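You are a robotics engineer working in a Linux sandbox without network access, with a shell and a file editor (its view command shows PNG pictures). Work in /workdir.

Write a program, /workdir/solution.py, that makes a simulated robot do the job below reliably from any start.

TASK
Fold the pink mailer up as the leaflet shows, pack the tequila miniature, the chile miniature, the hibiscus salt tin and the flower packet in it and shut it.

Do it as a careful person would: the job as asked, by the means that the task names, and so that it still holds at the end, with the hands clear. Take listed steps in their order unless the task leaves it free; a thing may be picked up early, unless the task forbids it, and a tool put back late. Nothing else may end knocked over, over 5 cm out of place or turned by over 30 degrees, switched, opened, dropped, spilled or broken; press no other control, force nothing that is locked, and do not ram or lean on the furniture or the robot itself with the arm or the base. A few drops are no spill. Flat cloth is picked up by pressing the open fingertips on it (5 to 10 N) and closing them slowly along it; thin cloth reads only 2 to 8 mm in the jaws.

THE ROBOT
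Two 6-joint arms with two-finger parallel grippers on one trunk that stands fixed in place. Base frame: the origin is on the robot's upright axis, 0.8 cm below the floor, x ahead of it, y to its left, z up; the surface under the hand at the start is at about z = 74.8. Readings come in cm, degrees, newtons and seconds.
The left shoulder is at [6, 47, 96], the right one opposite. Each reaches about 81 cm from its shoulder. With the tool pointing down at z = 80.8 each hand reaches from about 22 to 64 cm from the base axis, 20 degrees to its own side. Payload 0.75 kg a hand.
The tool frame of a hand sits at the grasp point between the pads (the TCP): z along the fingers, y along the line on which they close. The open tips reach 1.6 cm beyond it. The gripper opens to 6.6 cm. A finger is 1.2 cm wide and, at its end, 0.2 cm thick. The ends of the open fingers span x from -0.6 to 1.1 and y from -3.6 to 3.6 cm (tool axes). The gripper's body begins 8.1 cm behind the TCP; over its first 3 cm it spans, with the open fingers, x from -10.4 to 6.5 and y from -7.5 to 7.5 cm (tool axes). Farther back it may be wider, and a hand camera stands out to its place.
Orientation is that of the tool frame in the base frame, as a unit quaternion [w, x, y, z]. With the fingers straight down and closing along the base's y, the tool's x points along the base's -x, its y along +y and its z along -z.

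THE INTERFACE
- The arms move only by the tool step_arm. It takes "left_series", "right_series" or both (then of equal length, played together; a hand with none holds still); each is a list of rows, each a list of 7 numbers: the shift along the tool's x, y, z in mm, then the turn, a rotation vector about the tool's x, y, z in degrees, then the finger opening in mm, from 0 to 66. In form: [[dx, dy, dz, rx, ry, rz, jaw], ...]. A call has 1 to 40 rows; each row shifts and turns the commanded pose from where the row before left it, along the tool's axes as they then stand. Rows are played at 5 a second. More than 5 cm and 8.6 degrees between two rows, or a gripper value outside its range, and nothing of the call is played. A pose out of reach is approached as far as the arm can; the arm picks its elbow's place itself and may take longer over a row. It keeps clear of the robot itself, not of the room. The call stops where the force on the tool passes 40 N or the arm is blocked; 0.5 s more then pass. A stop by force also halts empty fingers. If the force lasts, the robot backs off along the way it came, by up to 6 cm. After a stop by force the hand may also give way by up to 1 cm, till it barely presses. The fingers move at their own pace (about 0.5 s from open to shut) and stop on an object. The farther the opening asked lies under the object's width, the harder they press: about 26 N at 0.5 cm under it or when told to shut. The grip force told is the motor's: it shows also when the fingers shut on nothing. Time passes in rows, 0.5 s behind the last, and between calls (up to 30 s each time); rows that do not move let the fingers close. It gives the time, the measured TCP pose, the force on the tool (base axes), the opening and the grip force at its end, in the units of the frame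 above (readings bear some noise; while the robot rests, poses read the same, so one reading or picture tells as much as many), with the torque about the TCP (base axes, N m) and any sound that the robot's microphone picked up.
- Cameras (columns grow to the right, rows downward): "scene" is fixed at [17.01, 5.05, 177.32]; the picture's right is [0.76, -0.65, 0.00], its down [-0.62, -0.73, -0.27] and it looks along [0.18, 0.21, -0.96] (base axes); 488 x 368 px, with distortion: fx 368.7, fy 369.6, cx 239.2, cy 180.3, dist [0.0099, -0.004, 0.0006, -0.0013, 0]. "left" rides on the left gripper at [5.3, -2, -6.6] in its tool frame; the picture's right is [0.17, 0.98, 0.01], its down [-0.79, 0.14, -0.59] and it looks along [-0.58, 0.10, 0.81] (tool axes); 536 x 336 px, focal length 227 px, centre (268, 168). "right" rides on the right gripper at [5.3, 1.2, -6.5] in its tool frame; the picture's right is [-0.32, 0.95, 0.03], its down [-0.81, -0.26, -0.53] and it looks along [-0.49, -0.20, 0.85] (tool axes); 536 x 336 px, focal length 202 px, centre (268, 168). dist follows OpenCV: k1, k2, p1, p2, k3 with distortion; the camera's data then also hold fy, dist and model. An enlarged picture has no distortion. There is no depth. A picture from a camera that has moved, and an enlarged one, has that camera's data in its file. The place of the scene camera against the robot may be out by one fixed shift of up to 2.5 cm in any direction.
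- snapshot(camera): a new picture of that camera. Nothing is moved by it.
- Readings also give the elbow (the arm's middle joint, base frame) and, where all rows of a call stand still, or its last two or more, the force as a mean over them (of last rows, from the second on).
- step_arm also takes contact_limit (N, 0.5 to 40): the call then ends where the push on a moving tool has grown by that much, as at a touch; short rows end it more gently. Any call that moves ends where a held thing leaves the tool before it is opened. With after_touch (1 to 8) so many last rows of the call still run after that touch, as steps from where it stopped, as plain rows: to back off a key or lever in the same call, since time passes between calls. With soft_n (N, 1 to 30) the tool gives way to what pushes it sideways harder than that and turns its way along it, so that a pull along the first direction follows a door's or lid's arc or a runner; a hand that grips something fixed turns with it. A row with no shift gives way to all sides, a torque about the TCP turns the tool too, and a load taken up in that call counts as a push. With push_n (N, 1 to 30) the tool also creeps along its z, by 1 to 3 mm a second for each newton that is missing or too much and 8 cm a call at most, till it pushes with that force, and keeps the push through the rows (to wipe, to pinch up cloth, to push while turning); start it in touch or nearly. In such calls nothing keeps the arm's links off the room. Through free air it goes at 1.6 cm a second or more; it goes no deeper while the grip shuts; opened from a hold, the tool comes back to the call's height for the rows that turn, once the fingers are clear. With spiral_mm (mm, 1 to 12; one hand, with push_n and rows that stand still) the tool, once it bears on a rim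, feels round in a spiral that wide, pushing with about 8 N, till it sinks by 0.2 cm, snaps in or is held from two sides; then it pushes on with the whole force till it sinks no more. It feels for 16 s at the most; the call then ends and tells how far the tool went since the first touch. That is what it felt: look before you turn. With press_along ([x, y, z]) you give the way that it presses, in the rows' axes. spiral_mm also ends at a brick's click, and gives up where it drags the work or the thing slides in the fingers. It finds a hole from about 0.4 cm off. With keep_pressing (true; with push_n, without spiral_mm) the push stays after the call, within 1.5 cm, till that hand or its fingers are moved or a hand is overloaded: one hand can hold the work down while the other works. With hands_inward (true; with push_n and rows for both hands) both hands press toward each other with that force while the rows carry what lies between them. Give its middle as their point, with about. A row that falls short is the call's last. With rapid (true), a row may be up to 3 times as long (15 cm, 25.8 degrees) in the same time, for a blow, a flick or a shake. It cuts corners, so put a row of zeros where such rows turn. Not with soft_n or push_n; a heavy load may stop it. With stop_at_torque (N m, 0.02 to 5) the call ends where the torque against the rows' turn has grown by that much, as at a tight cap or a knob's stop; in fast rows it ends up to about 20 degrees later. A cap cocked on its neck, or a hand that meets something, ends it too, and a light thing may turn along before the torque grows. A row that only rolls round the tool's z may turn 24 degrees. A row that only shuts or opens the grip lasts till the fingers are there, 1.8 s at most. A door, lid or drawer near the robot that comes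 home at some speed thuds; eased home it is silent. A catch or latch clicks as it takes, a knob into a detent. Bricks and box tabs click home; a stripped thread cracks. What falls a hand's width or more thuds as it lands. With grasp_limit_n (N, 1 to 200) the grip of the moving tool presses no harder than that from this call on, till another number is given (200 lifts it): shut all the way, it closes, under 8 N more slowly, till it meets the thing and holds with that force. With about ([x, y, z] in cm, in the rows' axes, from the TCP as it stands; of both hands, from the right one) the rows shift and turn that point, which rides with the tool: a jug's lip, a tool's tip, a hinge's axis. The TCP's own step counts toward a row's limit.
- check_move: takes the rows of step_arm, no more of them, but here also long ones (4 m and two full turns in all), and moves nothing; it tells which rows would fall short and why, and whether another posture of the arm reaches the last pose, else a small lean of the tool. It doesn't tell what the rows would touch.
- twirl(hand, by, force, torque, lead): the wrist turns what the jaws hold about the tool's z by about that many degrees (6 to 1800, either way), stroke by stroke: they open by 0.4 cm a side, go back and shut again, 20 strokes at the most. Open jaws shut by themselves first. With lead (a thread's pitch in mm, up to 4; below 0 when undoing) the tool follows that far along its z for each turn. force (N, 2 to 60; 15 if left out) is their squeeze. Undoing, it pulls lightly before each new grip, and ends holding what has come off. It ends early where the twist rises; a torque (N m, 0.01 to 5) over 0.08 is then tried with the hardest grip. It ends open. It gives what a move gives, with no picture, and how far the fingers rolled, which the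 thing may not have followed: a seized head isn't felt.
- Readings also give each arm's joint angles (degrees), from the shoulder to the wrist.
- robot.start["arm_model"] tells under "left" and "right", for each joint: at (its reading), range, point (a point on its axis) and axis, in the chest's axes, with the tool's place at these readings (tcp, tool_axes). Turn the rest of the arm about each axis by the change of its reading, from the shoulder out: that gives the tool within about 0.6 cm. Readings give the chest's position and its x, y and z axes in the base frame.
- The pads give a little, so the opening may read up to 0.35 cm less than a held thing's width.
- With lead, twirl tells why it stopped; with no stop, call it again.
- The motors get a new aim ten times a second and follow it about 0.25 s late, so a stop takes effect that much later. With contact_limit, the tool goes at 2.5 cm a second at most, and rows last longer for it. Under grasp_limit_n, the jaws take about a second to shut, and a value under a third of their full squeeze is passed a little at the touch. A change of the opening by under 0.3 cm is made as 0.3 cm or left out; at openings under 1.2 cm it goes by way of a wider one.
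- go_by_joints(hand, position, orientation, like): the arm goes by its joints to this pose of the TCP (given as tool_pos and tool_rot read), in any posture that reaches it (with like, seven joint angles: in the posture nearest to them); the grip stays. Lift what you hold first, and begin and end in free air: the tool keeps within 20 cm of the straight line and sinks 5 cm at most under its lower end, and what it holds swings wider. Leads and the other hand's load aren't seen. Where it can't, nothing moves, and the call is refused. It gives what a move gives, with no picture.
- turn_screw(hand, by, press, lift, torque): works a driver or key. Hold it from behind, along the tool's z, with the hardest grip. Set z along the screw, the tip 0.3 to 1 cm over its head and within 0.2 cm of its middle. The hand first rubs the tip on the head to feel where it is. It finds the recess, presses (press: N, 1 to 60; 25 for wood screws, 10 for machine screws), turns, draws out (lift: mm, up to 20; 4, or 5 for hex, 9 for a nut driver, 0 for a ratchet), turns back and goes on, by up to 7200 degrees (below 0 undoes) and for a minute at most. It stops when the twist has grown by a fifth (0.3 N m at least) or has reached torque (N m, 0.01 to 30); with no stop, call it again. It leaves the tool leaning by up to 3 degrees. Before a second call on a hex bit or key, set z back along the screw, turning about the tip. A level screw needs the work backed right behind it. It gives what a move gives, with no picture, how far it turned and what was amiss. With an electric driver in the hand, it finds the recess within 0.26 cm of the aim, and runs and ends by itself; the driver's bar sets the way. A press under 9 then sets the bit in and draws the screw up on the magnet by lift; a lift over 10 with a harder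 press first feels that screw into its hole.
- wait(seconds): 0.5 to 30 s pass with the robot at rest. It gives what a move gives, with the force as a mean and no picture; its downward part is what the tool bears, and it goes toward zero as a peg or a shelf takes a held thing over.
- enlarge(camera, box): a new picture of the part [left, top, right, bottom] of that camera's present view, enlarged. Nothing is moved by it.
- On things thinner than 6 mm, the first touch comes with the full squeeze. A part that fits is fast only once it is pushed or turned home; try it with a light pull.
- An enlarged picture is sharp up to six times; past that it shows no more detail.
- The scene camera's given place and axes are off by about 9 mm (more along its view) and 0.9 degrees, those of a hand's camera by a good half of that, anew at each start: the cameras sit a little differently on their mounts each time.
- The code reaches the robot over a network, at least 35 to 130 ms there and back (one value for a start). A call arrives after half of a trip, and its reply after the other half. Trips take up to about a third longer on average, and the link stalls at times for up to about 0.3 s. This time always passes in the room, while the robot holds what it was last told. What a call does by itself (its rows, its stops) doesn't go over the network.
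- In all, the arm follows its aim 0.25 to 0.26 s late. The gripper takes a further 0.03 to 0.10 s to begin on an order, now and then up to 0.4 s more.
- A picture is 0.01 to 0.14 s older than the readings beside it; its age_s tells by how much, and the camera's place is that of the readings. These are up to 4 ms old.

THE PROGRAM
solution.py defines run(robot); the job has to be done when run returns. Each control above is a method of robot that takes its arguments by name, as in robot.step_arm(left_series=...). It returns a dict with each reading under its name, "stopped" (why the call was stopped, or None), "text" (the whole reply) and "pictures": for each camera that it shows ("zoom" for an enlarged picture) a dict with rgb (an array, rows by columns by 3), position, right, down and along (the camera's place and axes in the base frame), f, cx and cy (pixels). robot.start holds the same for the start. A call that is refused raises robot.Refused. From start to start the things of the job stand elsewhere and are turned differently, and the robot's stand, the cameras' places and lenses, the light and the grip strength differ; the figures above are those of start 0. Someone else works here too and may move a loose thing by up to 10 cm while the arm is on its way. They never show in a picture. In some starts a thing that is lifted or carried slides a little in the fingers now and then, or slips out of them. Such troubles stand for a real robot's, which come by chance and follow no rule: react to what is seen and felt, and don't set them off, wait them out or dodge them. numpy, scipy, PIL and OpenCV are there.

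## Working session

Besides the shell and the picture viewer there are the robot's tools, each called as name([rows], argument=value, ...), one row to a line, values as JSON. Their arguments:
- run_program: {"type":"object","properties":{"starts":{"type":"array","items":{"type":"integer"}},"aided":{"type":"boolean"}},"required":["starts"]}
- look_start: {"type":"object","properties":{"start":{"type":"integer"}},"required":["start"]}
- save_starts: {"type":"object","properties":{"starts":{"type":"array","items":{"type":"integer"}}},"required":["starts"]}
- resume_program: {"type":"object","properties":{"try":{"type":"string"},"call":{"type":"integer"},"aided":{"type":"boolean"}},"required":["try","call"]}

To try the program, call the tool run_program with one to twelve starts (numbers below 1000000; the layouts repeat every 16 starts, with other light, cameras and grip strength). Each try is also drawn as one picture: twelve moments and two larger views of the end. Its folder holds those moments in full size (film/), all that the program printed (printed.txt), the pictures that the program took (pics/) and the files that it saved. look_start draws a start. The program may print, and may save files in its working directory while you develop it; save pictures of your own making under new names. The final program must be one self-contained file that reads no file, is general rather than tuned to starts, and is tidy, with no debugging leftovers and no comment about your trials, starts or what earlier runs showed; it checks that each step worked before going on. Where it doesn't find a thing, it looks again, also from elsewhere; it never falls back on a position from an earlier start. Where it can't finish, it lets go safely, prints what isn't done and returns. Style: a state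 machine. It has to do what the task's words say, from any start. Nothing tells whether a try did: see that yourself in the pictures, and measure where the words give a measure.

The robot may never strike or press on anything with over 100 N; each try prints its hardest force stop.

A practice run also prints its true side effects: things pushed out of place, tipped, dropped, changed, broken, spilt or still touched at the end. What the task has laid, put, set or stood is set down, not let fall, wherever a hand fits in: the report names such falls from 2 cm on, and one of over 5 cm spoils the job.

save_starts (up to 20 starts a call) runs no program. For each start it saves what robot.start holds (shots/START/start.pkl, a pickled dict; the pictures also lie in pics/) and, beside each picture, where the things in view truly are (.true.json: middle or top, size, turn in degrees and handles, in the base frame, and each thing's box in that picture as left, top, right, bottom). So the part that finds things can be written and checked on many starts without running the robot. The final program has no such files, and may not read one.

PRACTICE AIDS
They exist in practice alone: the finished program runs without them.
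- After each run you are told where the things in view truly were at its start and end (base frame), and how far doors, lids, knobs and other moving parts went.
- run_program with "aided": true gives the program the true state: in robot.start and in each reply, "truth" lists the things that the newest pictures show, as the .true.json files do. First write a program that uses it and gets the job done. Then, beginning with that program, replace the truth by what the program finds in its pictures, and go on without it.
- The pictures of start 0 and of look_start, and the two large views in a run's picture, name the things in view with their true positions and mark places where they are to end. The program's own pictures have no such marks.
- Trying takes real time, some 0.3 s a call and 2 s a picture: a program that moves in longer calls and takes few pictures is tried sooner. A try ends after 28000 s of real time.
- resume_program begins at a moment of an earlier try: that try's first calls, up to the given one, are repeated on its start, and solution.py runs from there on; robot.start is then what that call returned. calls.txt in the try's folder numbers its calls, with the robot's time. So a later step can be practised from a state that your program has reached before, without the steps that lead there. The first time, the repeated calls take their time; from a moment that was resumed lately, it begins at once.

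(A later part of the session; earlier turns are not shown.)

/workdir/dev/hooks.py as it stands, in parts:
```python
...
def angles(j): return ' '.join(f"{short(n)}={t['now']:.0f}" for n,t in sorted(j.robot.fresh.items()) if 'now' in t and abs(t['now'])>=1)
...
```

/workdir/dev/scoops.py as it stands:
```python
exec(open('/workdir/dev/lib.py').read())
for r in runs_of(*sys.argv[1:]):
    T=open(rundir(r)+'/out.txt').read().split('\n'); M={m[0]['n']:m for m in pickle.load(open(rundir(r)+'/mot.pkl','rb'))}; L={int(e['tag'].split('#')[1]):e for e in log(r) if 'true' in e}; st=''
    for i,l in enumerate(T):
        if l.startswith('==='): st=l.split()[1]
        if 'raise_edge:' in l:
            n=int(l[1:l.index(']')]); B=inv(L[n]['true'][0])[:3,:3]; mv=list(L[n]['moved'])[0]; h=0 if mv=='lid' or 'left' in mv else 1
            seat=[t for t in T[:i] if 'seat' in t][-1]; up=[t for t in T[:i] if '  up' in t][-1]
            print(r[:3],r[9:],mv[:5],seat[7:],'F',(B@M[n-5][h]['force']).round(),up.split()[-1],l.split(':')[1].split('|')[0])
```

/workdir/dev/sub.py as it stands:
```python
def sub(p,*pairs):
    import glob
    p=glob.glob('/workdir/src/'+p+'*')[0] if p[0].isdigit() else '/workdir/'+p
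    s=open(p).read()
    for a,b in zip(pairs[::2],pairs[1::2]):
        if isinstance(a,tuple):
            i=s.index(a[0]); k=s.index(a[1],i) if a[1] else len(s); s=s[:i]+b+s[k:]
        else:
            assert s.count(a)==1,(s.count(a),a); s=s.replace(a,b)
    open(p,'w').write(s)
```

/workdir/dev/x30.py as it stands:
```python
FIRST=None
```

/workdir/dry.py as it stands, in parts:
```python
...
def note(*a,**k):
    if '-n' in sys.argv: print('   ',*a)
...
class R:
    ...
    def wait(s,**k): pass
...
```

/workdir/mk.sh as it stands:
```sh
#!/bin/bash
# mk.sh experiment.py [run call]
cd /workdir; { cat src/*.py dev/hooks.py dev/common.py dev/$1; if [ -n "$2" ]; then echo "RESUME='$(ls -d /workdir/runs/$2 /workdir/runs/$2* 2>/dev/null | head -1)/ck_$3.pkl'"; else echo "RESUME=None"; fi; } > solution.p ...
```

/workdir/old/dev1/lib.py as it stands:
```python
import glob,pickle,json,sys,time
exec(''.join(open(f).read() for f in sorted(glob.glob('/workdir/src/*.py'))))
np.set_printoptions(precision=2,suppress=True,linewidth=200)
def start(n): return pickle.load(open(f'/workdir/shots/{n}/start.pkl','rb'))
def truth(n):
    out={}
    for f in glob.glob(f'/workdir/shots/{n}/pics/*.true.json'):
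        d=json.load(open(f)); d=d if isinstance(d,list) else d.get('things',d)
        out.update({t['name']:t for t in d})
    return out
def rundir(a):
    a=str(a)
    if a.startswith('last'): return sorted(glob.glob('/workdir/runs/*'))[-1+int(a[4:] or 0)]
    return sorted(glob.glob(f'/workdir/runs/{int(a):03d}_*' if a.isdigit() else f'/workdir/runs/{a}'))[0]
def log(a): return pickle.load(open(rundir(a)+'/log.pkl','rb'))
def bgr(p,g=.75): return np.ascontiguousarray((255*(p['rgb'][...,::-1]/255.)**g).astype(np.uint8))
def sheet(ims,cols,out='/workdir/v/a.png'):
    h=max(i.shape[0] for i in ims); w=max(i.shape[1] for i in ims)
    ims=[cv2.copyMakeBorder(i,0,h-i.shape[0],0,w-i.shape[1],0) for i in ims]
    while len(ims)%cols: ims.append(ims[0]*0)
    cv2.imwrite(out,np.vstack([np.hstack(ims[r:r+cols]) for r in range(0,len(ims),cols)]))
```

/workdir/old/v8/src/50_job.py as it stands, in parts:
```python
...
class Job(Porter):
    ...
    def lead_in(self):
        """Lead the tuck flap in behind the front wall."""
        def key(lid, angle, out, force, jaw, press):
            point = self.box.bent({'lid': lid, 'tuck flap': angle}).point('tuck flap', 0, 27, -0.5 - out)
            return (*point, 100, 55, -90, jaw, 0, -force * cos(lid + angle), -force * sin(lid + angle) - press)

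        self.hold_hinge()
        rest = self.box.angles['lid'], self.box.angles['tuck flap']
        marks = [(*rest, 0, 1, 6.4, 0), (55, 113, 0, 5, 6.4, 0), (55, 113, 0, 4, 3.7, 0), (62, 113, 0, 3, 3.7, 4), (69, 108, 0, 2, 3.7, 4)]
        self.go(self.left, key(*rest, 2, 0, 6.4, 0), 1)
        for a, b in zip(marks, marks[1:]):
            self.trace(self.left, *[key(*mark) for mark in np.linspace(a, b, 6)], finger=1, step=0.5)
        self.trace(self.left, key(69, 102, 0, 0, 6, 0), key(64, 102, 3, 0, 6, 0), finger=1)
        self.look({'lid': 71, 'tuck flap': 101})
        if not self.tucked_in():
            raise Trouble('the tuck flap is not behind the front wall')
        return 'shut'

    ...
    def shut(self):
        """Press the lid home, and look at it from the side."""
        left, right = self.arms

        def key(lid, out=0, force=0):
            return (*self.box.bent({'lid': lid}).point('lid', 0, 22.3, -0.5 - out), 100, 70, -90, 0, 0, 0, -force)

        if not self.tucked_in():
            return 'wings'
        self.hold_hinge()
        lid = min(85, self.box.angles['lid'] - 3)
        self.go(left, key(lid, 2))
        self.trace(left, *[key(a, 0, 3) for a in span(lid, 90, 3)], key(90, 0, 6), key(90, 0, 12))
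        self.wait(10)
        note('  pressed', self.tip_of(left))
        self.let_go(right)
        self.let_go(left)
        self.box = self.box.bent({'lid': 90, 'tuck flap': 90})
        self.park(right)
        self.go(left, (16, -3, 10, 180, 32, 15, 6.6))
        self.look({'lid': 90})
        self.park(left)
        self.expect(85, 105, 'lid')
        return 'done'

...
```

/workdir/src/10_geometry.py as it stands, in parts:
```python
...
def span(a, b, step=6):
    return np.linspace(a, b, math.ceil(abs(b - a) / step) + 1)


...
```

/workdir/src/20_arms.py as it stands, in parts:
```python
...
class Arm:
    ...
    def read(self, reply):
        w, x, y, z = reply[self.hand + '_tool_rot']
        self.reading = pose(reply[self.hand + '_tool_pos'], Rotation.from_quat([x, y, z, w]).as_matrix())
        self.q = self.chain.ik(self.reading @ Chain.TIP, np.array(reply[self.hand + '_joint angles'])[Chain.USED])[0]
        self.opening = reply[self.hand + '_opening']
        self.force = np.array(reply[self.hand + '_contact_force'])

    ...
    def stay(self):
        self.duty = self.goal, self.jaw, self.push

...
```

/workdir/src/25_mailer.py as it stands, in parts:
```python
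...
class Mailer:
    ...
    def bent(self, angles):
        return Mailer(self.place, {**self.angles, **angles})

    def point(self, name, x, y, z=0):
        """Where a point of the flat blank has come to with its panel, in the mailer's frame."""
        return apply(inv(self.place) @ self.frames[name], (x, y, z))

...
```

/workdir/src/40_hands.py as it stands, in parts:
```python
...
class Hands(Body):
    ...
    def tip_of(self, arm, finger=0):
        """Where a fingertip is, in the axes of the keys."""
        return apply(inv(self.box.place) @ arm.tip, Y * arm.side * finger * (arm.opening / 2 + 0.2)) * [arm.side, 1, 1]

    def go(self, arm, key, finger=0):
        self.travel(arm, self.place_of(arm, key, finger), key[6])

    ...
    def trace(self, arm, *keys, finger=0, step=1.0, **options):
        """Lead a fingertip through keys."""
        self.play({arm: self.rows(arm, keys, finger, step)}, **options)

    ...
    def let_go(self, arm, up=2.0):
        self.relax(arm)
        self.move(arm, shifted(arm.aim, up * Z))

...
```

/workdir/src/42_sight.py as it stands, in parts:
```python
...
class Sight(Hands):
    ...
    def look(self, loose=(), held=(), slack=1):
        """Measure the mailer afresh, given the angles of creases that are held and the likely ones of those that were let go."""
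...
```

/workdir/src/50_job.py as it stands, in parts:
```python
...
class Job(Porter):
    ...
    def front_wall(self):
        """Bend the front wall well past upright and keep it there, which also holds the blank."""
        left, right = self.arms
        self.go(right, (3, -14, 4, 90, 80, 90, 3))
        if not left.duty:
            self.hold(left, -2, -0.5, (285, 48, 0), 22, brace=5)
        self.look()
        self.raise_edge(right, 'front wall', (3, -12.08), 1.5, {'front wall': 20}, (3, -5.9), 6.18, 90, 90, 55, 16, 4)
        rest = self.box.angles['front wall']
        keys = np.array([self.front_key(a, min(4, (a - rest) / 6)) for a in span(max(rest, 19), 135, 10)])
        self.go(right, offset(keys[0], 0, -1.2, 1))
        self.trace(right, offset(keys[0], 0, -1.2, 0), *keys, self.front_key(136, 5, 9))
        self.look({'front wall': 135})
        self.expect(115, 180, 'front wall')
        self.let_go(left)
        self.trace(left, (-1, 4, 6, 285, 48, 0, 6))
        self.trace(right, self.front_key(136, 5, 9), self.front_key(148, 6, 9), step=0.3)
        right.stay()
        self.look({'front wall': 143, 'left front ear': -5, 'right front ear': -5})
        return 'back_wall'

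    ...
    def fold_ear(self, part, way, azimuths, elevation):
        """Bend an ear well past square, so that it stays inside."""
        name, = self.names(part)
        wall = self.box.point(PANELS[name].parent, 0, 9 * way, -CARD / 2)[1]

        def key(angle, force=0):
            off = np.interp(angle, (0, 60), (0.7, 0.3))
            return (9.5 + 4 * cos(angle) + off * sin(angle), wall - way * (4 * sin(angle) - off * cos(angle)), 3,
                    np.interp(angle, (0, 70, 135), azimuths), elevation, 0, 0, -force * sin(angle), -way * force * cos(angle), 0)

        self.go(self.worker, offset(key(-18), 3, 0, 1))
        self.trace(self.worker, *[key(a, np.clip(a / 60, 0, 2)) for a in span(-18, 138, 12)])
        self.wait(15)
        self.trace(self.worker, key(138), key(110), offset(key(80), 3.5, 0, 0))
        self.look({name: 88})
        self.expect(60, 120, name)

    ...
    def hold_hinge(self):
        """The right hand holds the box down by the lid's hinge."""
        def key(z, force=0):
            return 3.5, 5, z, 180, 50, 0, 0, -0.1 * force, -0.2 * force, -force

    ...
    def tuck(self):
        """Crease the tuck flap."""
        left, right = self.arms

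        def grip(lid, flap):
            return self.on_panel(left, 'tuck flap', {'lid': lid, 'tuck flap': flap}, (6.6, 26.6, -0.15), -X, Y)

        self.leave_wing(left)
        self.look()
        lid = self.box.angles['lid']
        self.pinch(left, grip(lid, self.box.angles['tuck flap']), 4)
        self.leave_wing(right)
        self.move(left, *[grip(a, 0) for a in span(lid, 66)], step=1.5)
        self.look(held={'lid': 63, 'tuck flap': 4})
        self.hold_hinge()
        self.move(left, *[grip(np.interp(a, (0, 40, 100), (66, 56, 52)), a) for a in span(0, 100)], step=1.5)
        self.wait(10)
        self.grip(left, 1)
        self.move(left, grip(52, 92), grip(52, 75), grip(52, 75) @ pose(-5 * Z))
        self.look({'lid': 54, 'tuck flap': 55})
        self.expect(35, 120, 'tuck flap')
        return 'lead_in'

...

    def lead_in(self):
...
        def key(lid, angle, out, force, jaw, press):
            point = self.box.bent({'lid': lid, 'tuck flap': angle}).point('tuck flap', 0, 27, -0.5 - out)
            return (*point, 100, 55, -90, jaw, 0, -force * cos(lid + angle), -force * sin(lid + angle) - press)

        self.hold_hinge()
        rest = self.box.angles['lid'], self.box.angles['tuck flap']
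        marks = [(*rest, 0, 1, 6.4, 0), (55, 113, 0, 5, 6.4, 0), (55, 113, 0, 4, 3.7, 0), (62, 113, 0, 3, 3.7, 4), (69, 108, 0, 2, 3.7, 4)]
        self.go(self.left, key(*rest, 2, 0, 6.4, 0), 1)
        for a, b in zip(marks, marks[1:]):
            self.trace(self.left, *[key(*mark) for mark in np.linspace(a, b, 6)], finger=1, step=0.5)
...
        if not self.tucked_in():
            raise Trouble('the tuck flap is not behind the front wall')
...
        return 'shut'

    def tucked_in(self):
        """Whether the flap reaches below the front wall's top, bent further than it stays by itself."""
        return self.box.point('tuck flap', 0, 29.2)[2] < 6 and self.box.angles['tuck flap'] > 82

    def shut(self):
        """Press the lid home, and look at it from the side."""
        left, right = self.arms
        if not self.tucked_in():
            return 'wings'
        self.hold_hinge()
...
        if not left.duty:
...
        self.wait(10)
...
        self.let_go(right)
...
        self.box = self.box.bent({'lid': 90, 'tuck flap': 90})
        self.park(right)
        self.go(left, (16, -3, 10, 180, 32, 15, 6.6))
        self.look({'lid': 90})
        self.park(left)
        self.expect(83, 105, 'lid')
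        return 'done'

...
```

resume_program(try="078_start38", call=586, aided=true)

```text
start 38: the program ran to its end; ended at 1001 s after 19 calls; force stops 0; side effects: kit box back is still touched; kit box lid is still touched; kit box flap is still touched; picture: runs/082_start38/film.png
truly, at the start (base frame, cm): pink mailer middle [33.6, 8.9, 74.7], turned -71.0 degrees; tequila miniature middle [23.4, -11.4, 75.5], turned 0.0 degrees; pink mailer inside top [34.0, 9.0, 74.9], turned -71.0 degrees; chile miniature middle [33.5, 52.5, 75.5], turned 29.0 degrees; hibiscus salt tin middle [56.0, 29.7, 75.4], turned 24.0 degrees; flower packet middle [50.0, -9.4, 75.5], turned -162.0 degrees; pink mailer right front ear middle [29.3, -5.5, 74.7], turned to -0.0 degrees (shut 90.0, open 0.0); pink mailer right outer wall middle [37.9, -3.3, 74.7], turned to -0.0 degrees (shut 90.0, open 0.0); pink mailer right wall top middle [39.0, -6.5, 74.7], turned to 0.0 degrees (shut 90.0, open 0.0); pink mailer front wall middle [25.2, 5.9, 74.7], turned to 0.0 degrees (shut 90.0, open 0.0); pink mailer right inner wall middle [40.1, -9.7, 74.7], turned to 0.0 degrees (shut 90.0, open 0.0); pink mailer right back ear middle [45.9, 0.3, 74.7], turned to 0.0 degrees (shut 90.0, open 0.0); pink mailer back wall middle [42.1, 11.8, 74.7], turned to -0.0 degrees (shut 90.0, open 0.0); pink mailer left inner wall middle [27.1, 27.4, 74.7], turned to 0.0 degrees (shut 90.0, open 0.0); pink mailer left back ear middle [37.9, 23.2, 74.7], turned to 0.0 degrees (shut 90.0, open 0.0); pink mailer left lid wing middle [46.8, 25.1, 74.7], turned to 0.0 degrees (shut 90.0, open 0.0)
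truly, at the end (base frame, cm): pink mailer middle [37.0, 6.5, 74.7], turned -96.0 degrees; pink mailer tuck flap middle [30.9, 7.1, 84.8], turned to 73.5 degrees (shut 90.0, open 0.0); pink mailer back wall middle [42.8, 5.8, 77.8], turned to 91.3 degrees (shut 90.0, open 0.0); pink mailer lid middle [37.8, 6.4, 83.7], turned to 58.5 degrees (shut 90.0, open 0.0); pink mailer right lid wing middle [35.6, -2.2, 81.8], turned to 88.2 degrees (shut 90.0, open 0.0); pink mailer right wall top middle [35.9, -3.0, 80.9], turned to 86.5 degrees (shut 90.0, open 0.0); pink mailer front wall middle [31.1, 7.1, 77.8], turned to 89.7 degrees (shut 90.0, open 0.0); pink mailer right outer wall middle [35.9, -3.3, 77.8], turned to 89.5 degrees (shut 90.0, open 0.0); pink mailer left outer wall middle [38.0, 16.3, 77.8], turned to 89.6 degrees (shut 90.0, open 0.0); leaflet middle [76.2, 15.6, 87.9], turned -89.0 degrees
truly, parts that move: pink mailer right front ear turns from 90 (shut) to 0 (open) degrees: -0 at the start, -21.7 to 152.3 on the way, 89.5 at the end; pink mailer right outer wall turns from 90 (shut) to 0 (open) degrees: -0 at the start, -0 to 90.4 on the way, 89.5 at the end; pink mailer right wall top turns from 90 (shut) to 0 (open) degrees: 0 at the start, -1 to 98.7 on the way, 86.5 at the end; pink mailer front wall turns from 90 (shut) to 0 (open) degrees: 0 at the start, 0 to 145.7 on the way, 89.7 at the end; pink mailer right inner wall turns from 90 (shut) to 0 (open) degrees: 0 at the start, 0 to 110.9 on the way, 92.8 at the end; pink mailer right back ear turns from 90 (shut) to 0 (open) degrees: 0 at the start, -18.3 to 145.7 on the way, 89.5 at the end; pink mailer back wall turns from 90 (shut) to 0 (open) degrees: -0 at the start, -0 to 144.1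 on the way, 91.3 at the end; pink mailer left inner wall turns from 90 (shut) to 0 (open) degrees: 0 at the start, 0 to 110.7 on the way, 98.2 at the end
```

```bash
cd /workdir && d=$(ls -d runs/* | tail -1); echo $d; grep -E "want|li:|lead_in:" $d/out.txt | sed 's/ r \[.*| BW/ BW/' | cut -c1-170 | head -14
```

```text
runs/082_start38
want [-0.  -4.6  9.1] tip [ 0.18 -4.39  9.32] [-0.74  1.16 13.28] 6.48 [-7.4  5.6  4.4]
[590 992s] li: l [ 0.3 -1.6 11.3] e[-0.2  0.2  0.2] BW=91 FW=90 LLW=88 LID=52 RBE=90 RIW=93 RLW=88 ROW=90 RWT=86 TF=118 | [37.0, 6.5, 74.7] -96.0 0
want [-0.  -4.6  9.1] tip [ 0.26 -3.48  9.59] [-0.25 -0.15 12.01] 3.75 [ 3.4 -5.7  1.4]
[593 994s] li: l [-0.  -1.8 10.8] e[-0.3  1.1  0.5] BW=91 FW=90 LLW=88 LID=45 RBE=90 RIW=93 RLW=88 ROW=90 RWT=86 TF=127 | [37.0, 6.5, 74.7] -96.0 0
want [-0.  -4.9  7.8] tip [ 0.3  -4.43  7.83] [-0.23 -1.06 10.23] 3.78 [-1.   1.9  3. ]
[596 996s] li: l [-0.  -2.7  9. ] e[-0.3  0.5  0.1] BW=91 FW=90 LLW=88 LID=59 RBE=90 RIW=93 RLW=88 ROW=90 RWT=86 TF=123 | [37.0, 6.5, 74.7] -96.0 0
want [ 0.  -5.4  6.5] tip [ 0.28 -4.86  6.67] [-0.24 -1.51  9.06] 3.75 [-1.2 -0.7  7.5]
[599 998s] li: l [-0.  -3.2  7.9] e[-0.3  0.5  0.2] BW=91 FW=90 LLW=88 LID=67 RBE=90 RIW=93 RLW=88 ROW=90 RWT=86 TF=120 | [37.0, 6.5, 74.7] -96.0 0
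want [ 0.  -8.5  8.3] tip [ 0.21 -8.29  8.2 ] [-0.68 -3.1  11.9 ] 6.04 [ 3.2 -7.9 -4. ]
[602 1000s] li: l [ 0.2 -5.7 10.1] e[-0.2  0.3 -0.1] BW=91 FW=90 LLW=88 LID=58 RBE=90 RIW=93 RLW=88 ROW=90 RWT=86 TF=74 | [37.0, 6.5, 74.7] -96.0 0
[605] lead_in: LID=59 TF=75 | [ 0.1 -0.1 -0.2] 0.80 | err -0.06 +0.02 +0.0 
```

```bash
cd /workdir && cat > /tmp/e6.py <<'E'
exec(open('/workdir/dev/sub.py').read())
sub('50','''    def lead_in(self):
        """Lead the tuck flap in behind the front wall."""''',
'''    def lid_key(self, lid, force, elevation=72, jaw=5.6, out=0):
        """The rear fingertip on the lid."""
        return (*self.box.bent({'lid': lid}).point('lid', 0, 20.4, -0.5 - out), 100, elevation, -90, jaw, 0, 0, -force)

    def lead_in(self):
        """Pinch the tuck flap to the lid, lead it in behind the front wall and keep the lid from springing up."""''',
("        self.trace(self.left, key(69, 102, 0, 0, 6, 0)","        if not self.tucked_in():"),
"""        self.trace(self.left, self.lid_key(73, 4, 55, 3.7), self.lid_key(76, 4), finger=-1)
        self.look({'tuck flap': 101}, {'lid': 74})
""",
"        return 'shut'\n","        self.left.stay()\n        return 'shut'\n",
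("        def key(lid, out=0, force=0):","        self.wait(10)\n        note('  pressed'"),
"""        if not self.tucked_in():
            return 'wings'
        self.hold_hinge()
        lid = min(85, self.box.angles['lid'])
        if not left.duty:
            self.go(left, self.lid_key(lid, 0, out=2), -1)
        self.trace(left, *[self.lid_key(a, 4) for a in span(lid + 2, 90, 3)], self.lid_key(90, 8), self.lid_key(91, 15), finger=-1)
""",
'''side."""
        left, right = self.arms

''','''side."""
        left, right = self.arms
''',
"note('  pressed', self.tip_of(left))","note('  pressed', self.tip_of(left, -1))",
"        self.let_go(left)\n        self.box = self.box.bent({'lid': 90","        self.let_go(left, 4)\n        self.box = self.box.bent({'lid': 90")
E
python3 /tmp/e6.py; ./mk.sh x30.py 078_start38 586; ./dry.py -q
```

```text
lead_in:2147 trace l n=6 [ 67  24 107 -49  36  -1] mailer:fing -0.5@2
lead_in:2148 trace l n=4 [ 63  25 101 -19  43 -30] mailer:fing -0.5@3
== shut
== done
time 37.8 cpu 1.32179455
```

resume_program(try="078_start38", call=586)

```text
start 38: the program ran to its end; ended at 1032 s after 21 calls; force stops 0; side effects: none; picture: runs/083_start38/film.png
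truly, at the start (base frame, cm): pink mailer middle [33.6, 8.9, 74.7], turned -71.0 degrees; tequila miniature middle [23.4, -11.4, 75.5], turned 0.0 degrees; pink mailer inside top [34.0, 9.0, 74.9], turned -71.0 degrees; chile miniature middle [33.5, 52.5, 75.5], turned 29.0 degrees; hibiscus salt tin middle [56.0, 29.7, 75.4], turned 24.0 degrees; flower packet middle [50.0, -9.4, 75.5], turned -162.0 degrees; pink mailer right front ear middle [29.3, -5.5, 74.7], turned to -0.0 degrees (shut 90.0, open 0.0); pink mailer right outer wall middle [37.9, -3.3, 74.7], turned to -0.0 degrees (shut 90.0, open 0.0); pink mailer right wall top middle [39.0, -6.5, 74.7], turned to 0.0 degrees (shut 90.0, open 0.0); pink mailer front wall middle [25.2, 5.9, 74.7], turned to 0.0 degrees (shut 90.0, open 0.0); pink mailer right inner wall middle [40.1, -9.7, 74.7], turned to 0.0 degrees (shut 90.0, open 0.0); pink mailer right back ear middle [45.9, 0.3, 74.7], turned to 0.0 degrees (shut 90.0, open 0.0); pink mailer back wall middle [42.1, 11.8, 74.7], turned to -0.0 degrees (shut 90.0, open 0.0); pink mailer left inner wall middle [27.1, 27.4, 74.7], turned to 0.0 degrees (shut 90.0, open 0.0); pink mailer left back ear middle [37.9, 23.2, 74.7], turned to 0.0 degrees (shut 90.0, open 0.0); pink mailer left lid wing middle [46.8, 25.1, 74.7], turned to 0.0 degrees (shut 90.0, open 0.0)
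truly, at the end (base frame, cm): pink mailer middle [36.9, 6.5, 74.7], turned -96.0 degrees; pink mailer right wall top middle [35.9, -3.0, 80.9], turned to 86.5 degrees (shut 90.0, open 0.0); pink mailer left wall top middle [38.0, 15.9, 80.9], turned to 81.0 degrees (shut 90.0, open 0.0); pink mailer right outer wall middle [35.8, -3.3, 77.8], turned to 89.6 degrees (shut 90.0, open 0.0); pink mailer left outer wall middle [38.0, 16.3, 77.8], turned to 89.6 degrees (shut 90.0, open 0.0); pink mailer right lid wing middle [36.0, -2.2, 78.4], turned to 89.0 degrees (shut 90.0, open 0.0); pink mailer right inner wall middle [35.9, -2.6, 77.9], turned to 92.8 degrees (shut 90.0, open 0.0); pink mailer left lid wing middle [37.9, 15.2, 78.4], turned to 89.0 degrees (shut 90.0, open 0.0); pink mailer left inner wall middle [37.9, 15.6, 77.9], turned to 98.2 degrees (shut 90.0, open 0.0); pink mailer lid middle [36.9, 6.5, 80.6], turned to 91.1 degrees (shut 90.0, open 0.0); pink mailer front wall middle [31.0, 7.1, 77.8], turned to 89.1 degrees (shut 90.0, open 0.0); vodka bottle middle [37.6, -61.4, 93.8], turned -117.0 degrees; pink mailer tuck flap middle [31.3, 7.1, 77.7], turned to 88.5 degrees (shut 90.0, open 0.0)
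truly, parts that move: pink mailer right front ear turns from 90 (shut) to 0 (open) degrees: -0 at the start, -0 to 89.5 on the way, 89.5 at the end; pink mailer right outer wall turns from 90 (shut) to 0 (open) degrees: -0 at the start, -0 to 89.6 on the way, 89.6 at the end; pink mailer right wall top turns from 90 (shut) to 0 (open) degrees: 0 at the start, 0 to 86.5 on the way, 86.5 at the end; pink mailer front wall turns from 90 (shut) to 0 (open) degrees: 0 at the start, 0 to 89.7 on the way, 89.1 at the end; pink mailer right inner wall turns from 90 (shut) to 0 (open) degrees: 0 at the start, 0 to 92.8 on the way, 92.8 at the end; pink mailer right back ear turns from 90 (shut) to 0 (open) degrees: 0 at the start, 0 to 0 on the way, 0 at the end; pink mailer back wall turns from 90 (shut) to 0 (open) degrees: -0 at the start, -0 to 91.3 on the way, 91.2 at the end; pink mailer left inner wall turns from 90 (shut) to 0 (open) degrees: 0 at the start, 0 to 98.2 on the way, 98.2 at the end
```

```bash
cd /workdir && d=$(ls -d runs/* | tail -1); echo $d; cut -c1-170 $d/out.txt | head -14; python3 dev/scoops.py 078 | grep front | cut -c1-70;  sed -n '/=== front_wall/,/=== back_wall/p' runs/078_start33/out.txt | grep -E "^\[|TRO" | cut -c1-120
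```

```text
runs/083_start38
[595] lead_in: LID=74 TF=101 | [ 0.1 -0.1 -0.3] 0.79 
=== shut at call 595, 999s, cpu 2
  pressed [ 0.47 -2.31  5.74]
[606] shut: LID=101 | [ 0. -0.  0.] 0.73 
=== done at call 607, 1032s, cpu 4
078 32 front [-0.09 -0.26] F [ -3. -14.  12.] -0.47  FW=27 
078 33 front [ 0.18 -0.22] F [ -2. -10.  11.] -0.31  FW=26 
078 34 front [-0.15 -0.16] F [ 1. -4. 11.] -0.87  FW=25 
078 36 front [-0.06 -0.2 ] F [ -3. -12.  11.] -0.13  FW=26 
078 38 front [-0.1 -0.2] F [ -2. -10.  10.] -0.2  FW=28 
078 39 front [-0.04 -0.31] F [ -3. -15.  11.] -0.23  FW=27 
078 41 front [-0.08 -0.29] F [ -3. -14.  10.] -1.05  FW=27 
078 43 front [-0.09 -0.28] F [ -1. -11.  10.] -0.93  FW=26 
078 44 front [-0.07 -0.22] F [ -2. -13.   9.] -1.09  FW=26 
078 45 front [ 0.01 -0.2 ] F [ -5. -17.  13.] -0.19  FW=26 
078 46 front [-0.06 -0.28] F [ -5. -17.  13.] -1.34  FW=5 
078 46 front [-0.05 -0.28] F [ -5. -19.  10.] -0.35  FW=18 
078 47 front [ 0.03 -0.29] F [-2. -9. 10.] -0.28  FW=28 
[192] front_wall:  | [-0.2 -0.   1.7] 0.63 | err -0.50 -0.34 +1.7 
[205] raise_edge: FW=26 | [-0.4  0.1 -1. ] 0.65 | err -0.89 -0.25 +0.7 
[210] front_wall: FW=46 | [-0.1  0.1 -0.2] 0.61 | err -1.01 -0.10 +0.6 FW-88
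TROUBLE front_wall the front wall stands at 46 degrees
[217] recover: FW=84 | [ 0.6 -0.4  1.5] 0.47 | err -0.42 -0.51 +2.0 FW+4
[221] recover: FW=81 | [ 0.1  0.1 -0.1] 0.44 | err -0.30 -0.43 +1.9 FW+4 LBE+6
[225] front_wall:  | [-0.1  0.   0.3] 0.50 | err -0.40 -0.37 +2.2 LBE+7
[230] front_wall: FW=135 | [-0.5  0.2 -1.4] 0.65 | err -0.93 -0.21 +0.8 LBE+6
[237] front_wall: FW=138 LFE=-5 RFE=-5 | [-0.   1.2 -0.4] 0.54 | err -0.94 +0.04 +0.5 
```

```bash
cd /workdir && ls && wc -l src/* && cat mk.sh && cat dev/x30.py && ls runs | tail -5
```

```text
__pycache__
dev
dry.py
dryall.sh
mk.sh
old
out.sh
outs.sh
pics
runs
sheet.py
shots
solution.py
src
start0
v
   163 src/10_geometry.py
   216 src/20_arms.py
   108 src/25_mailer.py
   167 src/30_blank.py
    85 src/31_view.py
    61 src/32_room.py
   101 src/34_items.py
   182 src/36_track.py
   209 src/40_hands.py
   130 src/42_sight.py
   183 src/44_porter.py
   640 src/50_job.py
  2245 total
#!/bin/bash
# mk.sh experiment.py [run call]
cd /workdir; { cat src/*.py dev/hooks.py dev/common.py dev/$1; if [ -n "$2" ]; then echo "RESUME='$(ls -d /workdir/runs/$2 /workdir/runs/$2* 2>/dev/null | head -1)/ck_$3.pkl'"; else echo "RESUME=None"; fi; } > solution.py; python3 -m py_compile solution.py
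FIRST=None
078_start46
078_start47
081_start34
082_start38
083_start38
```

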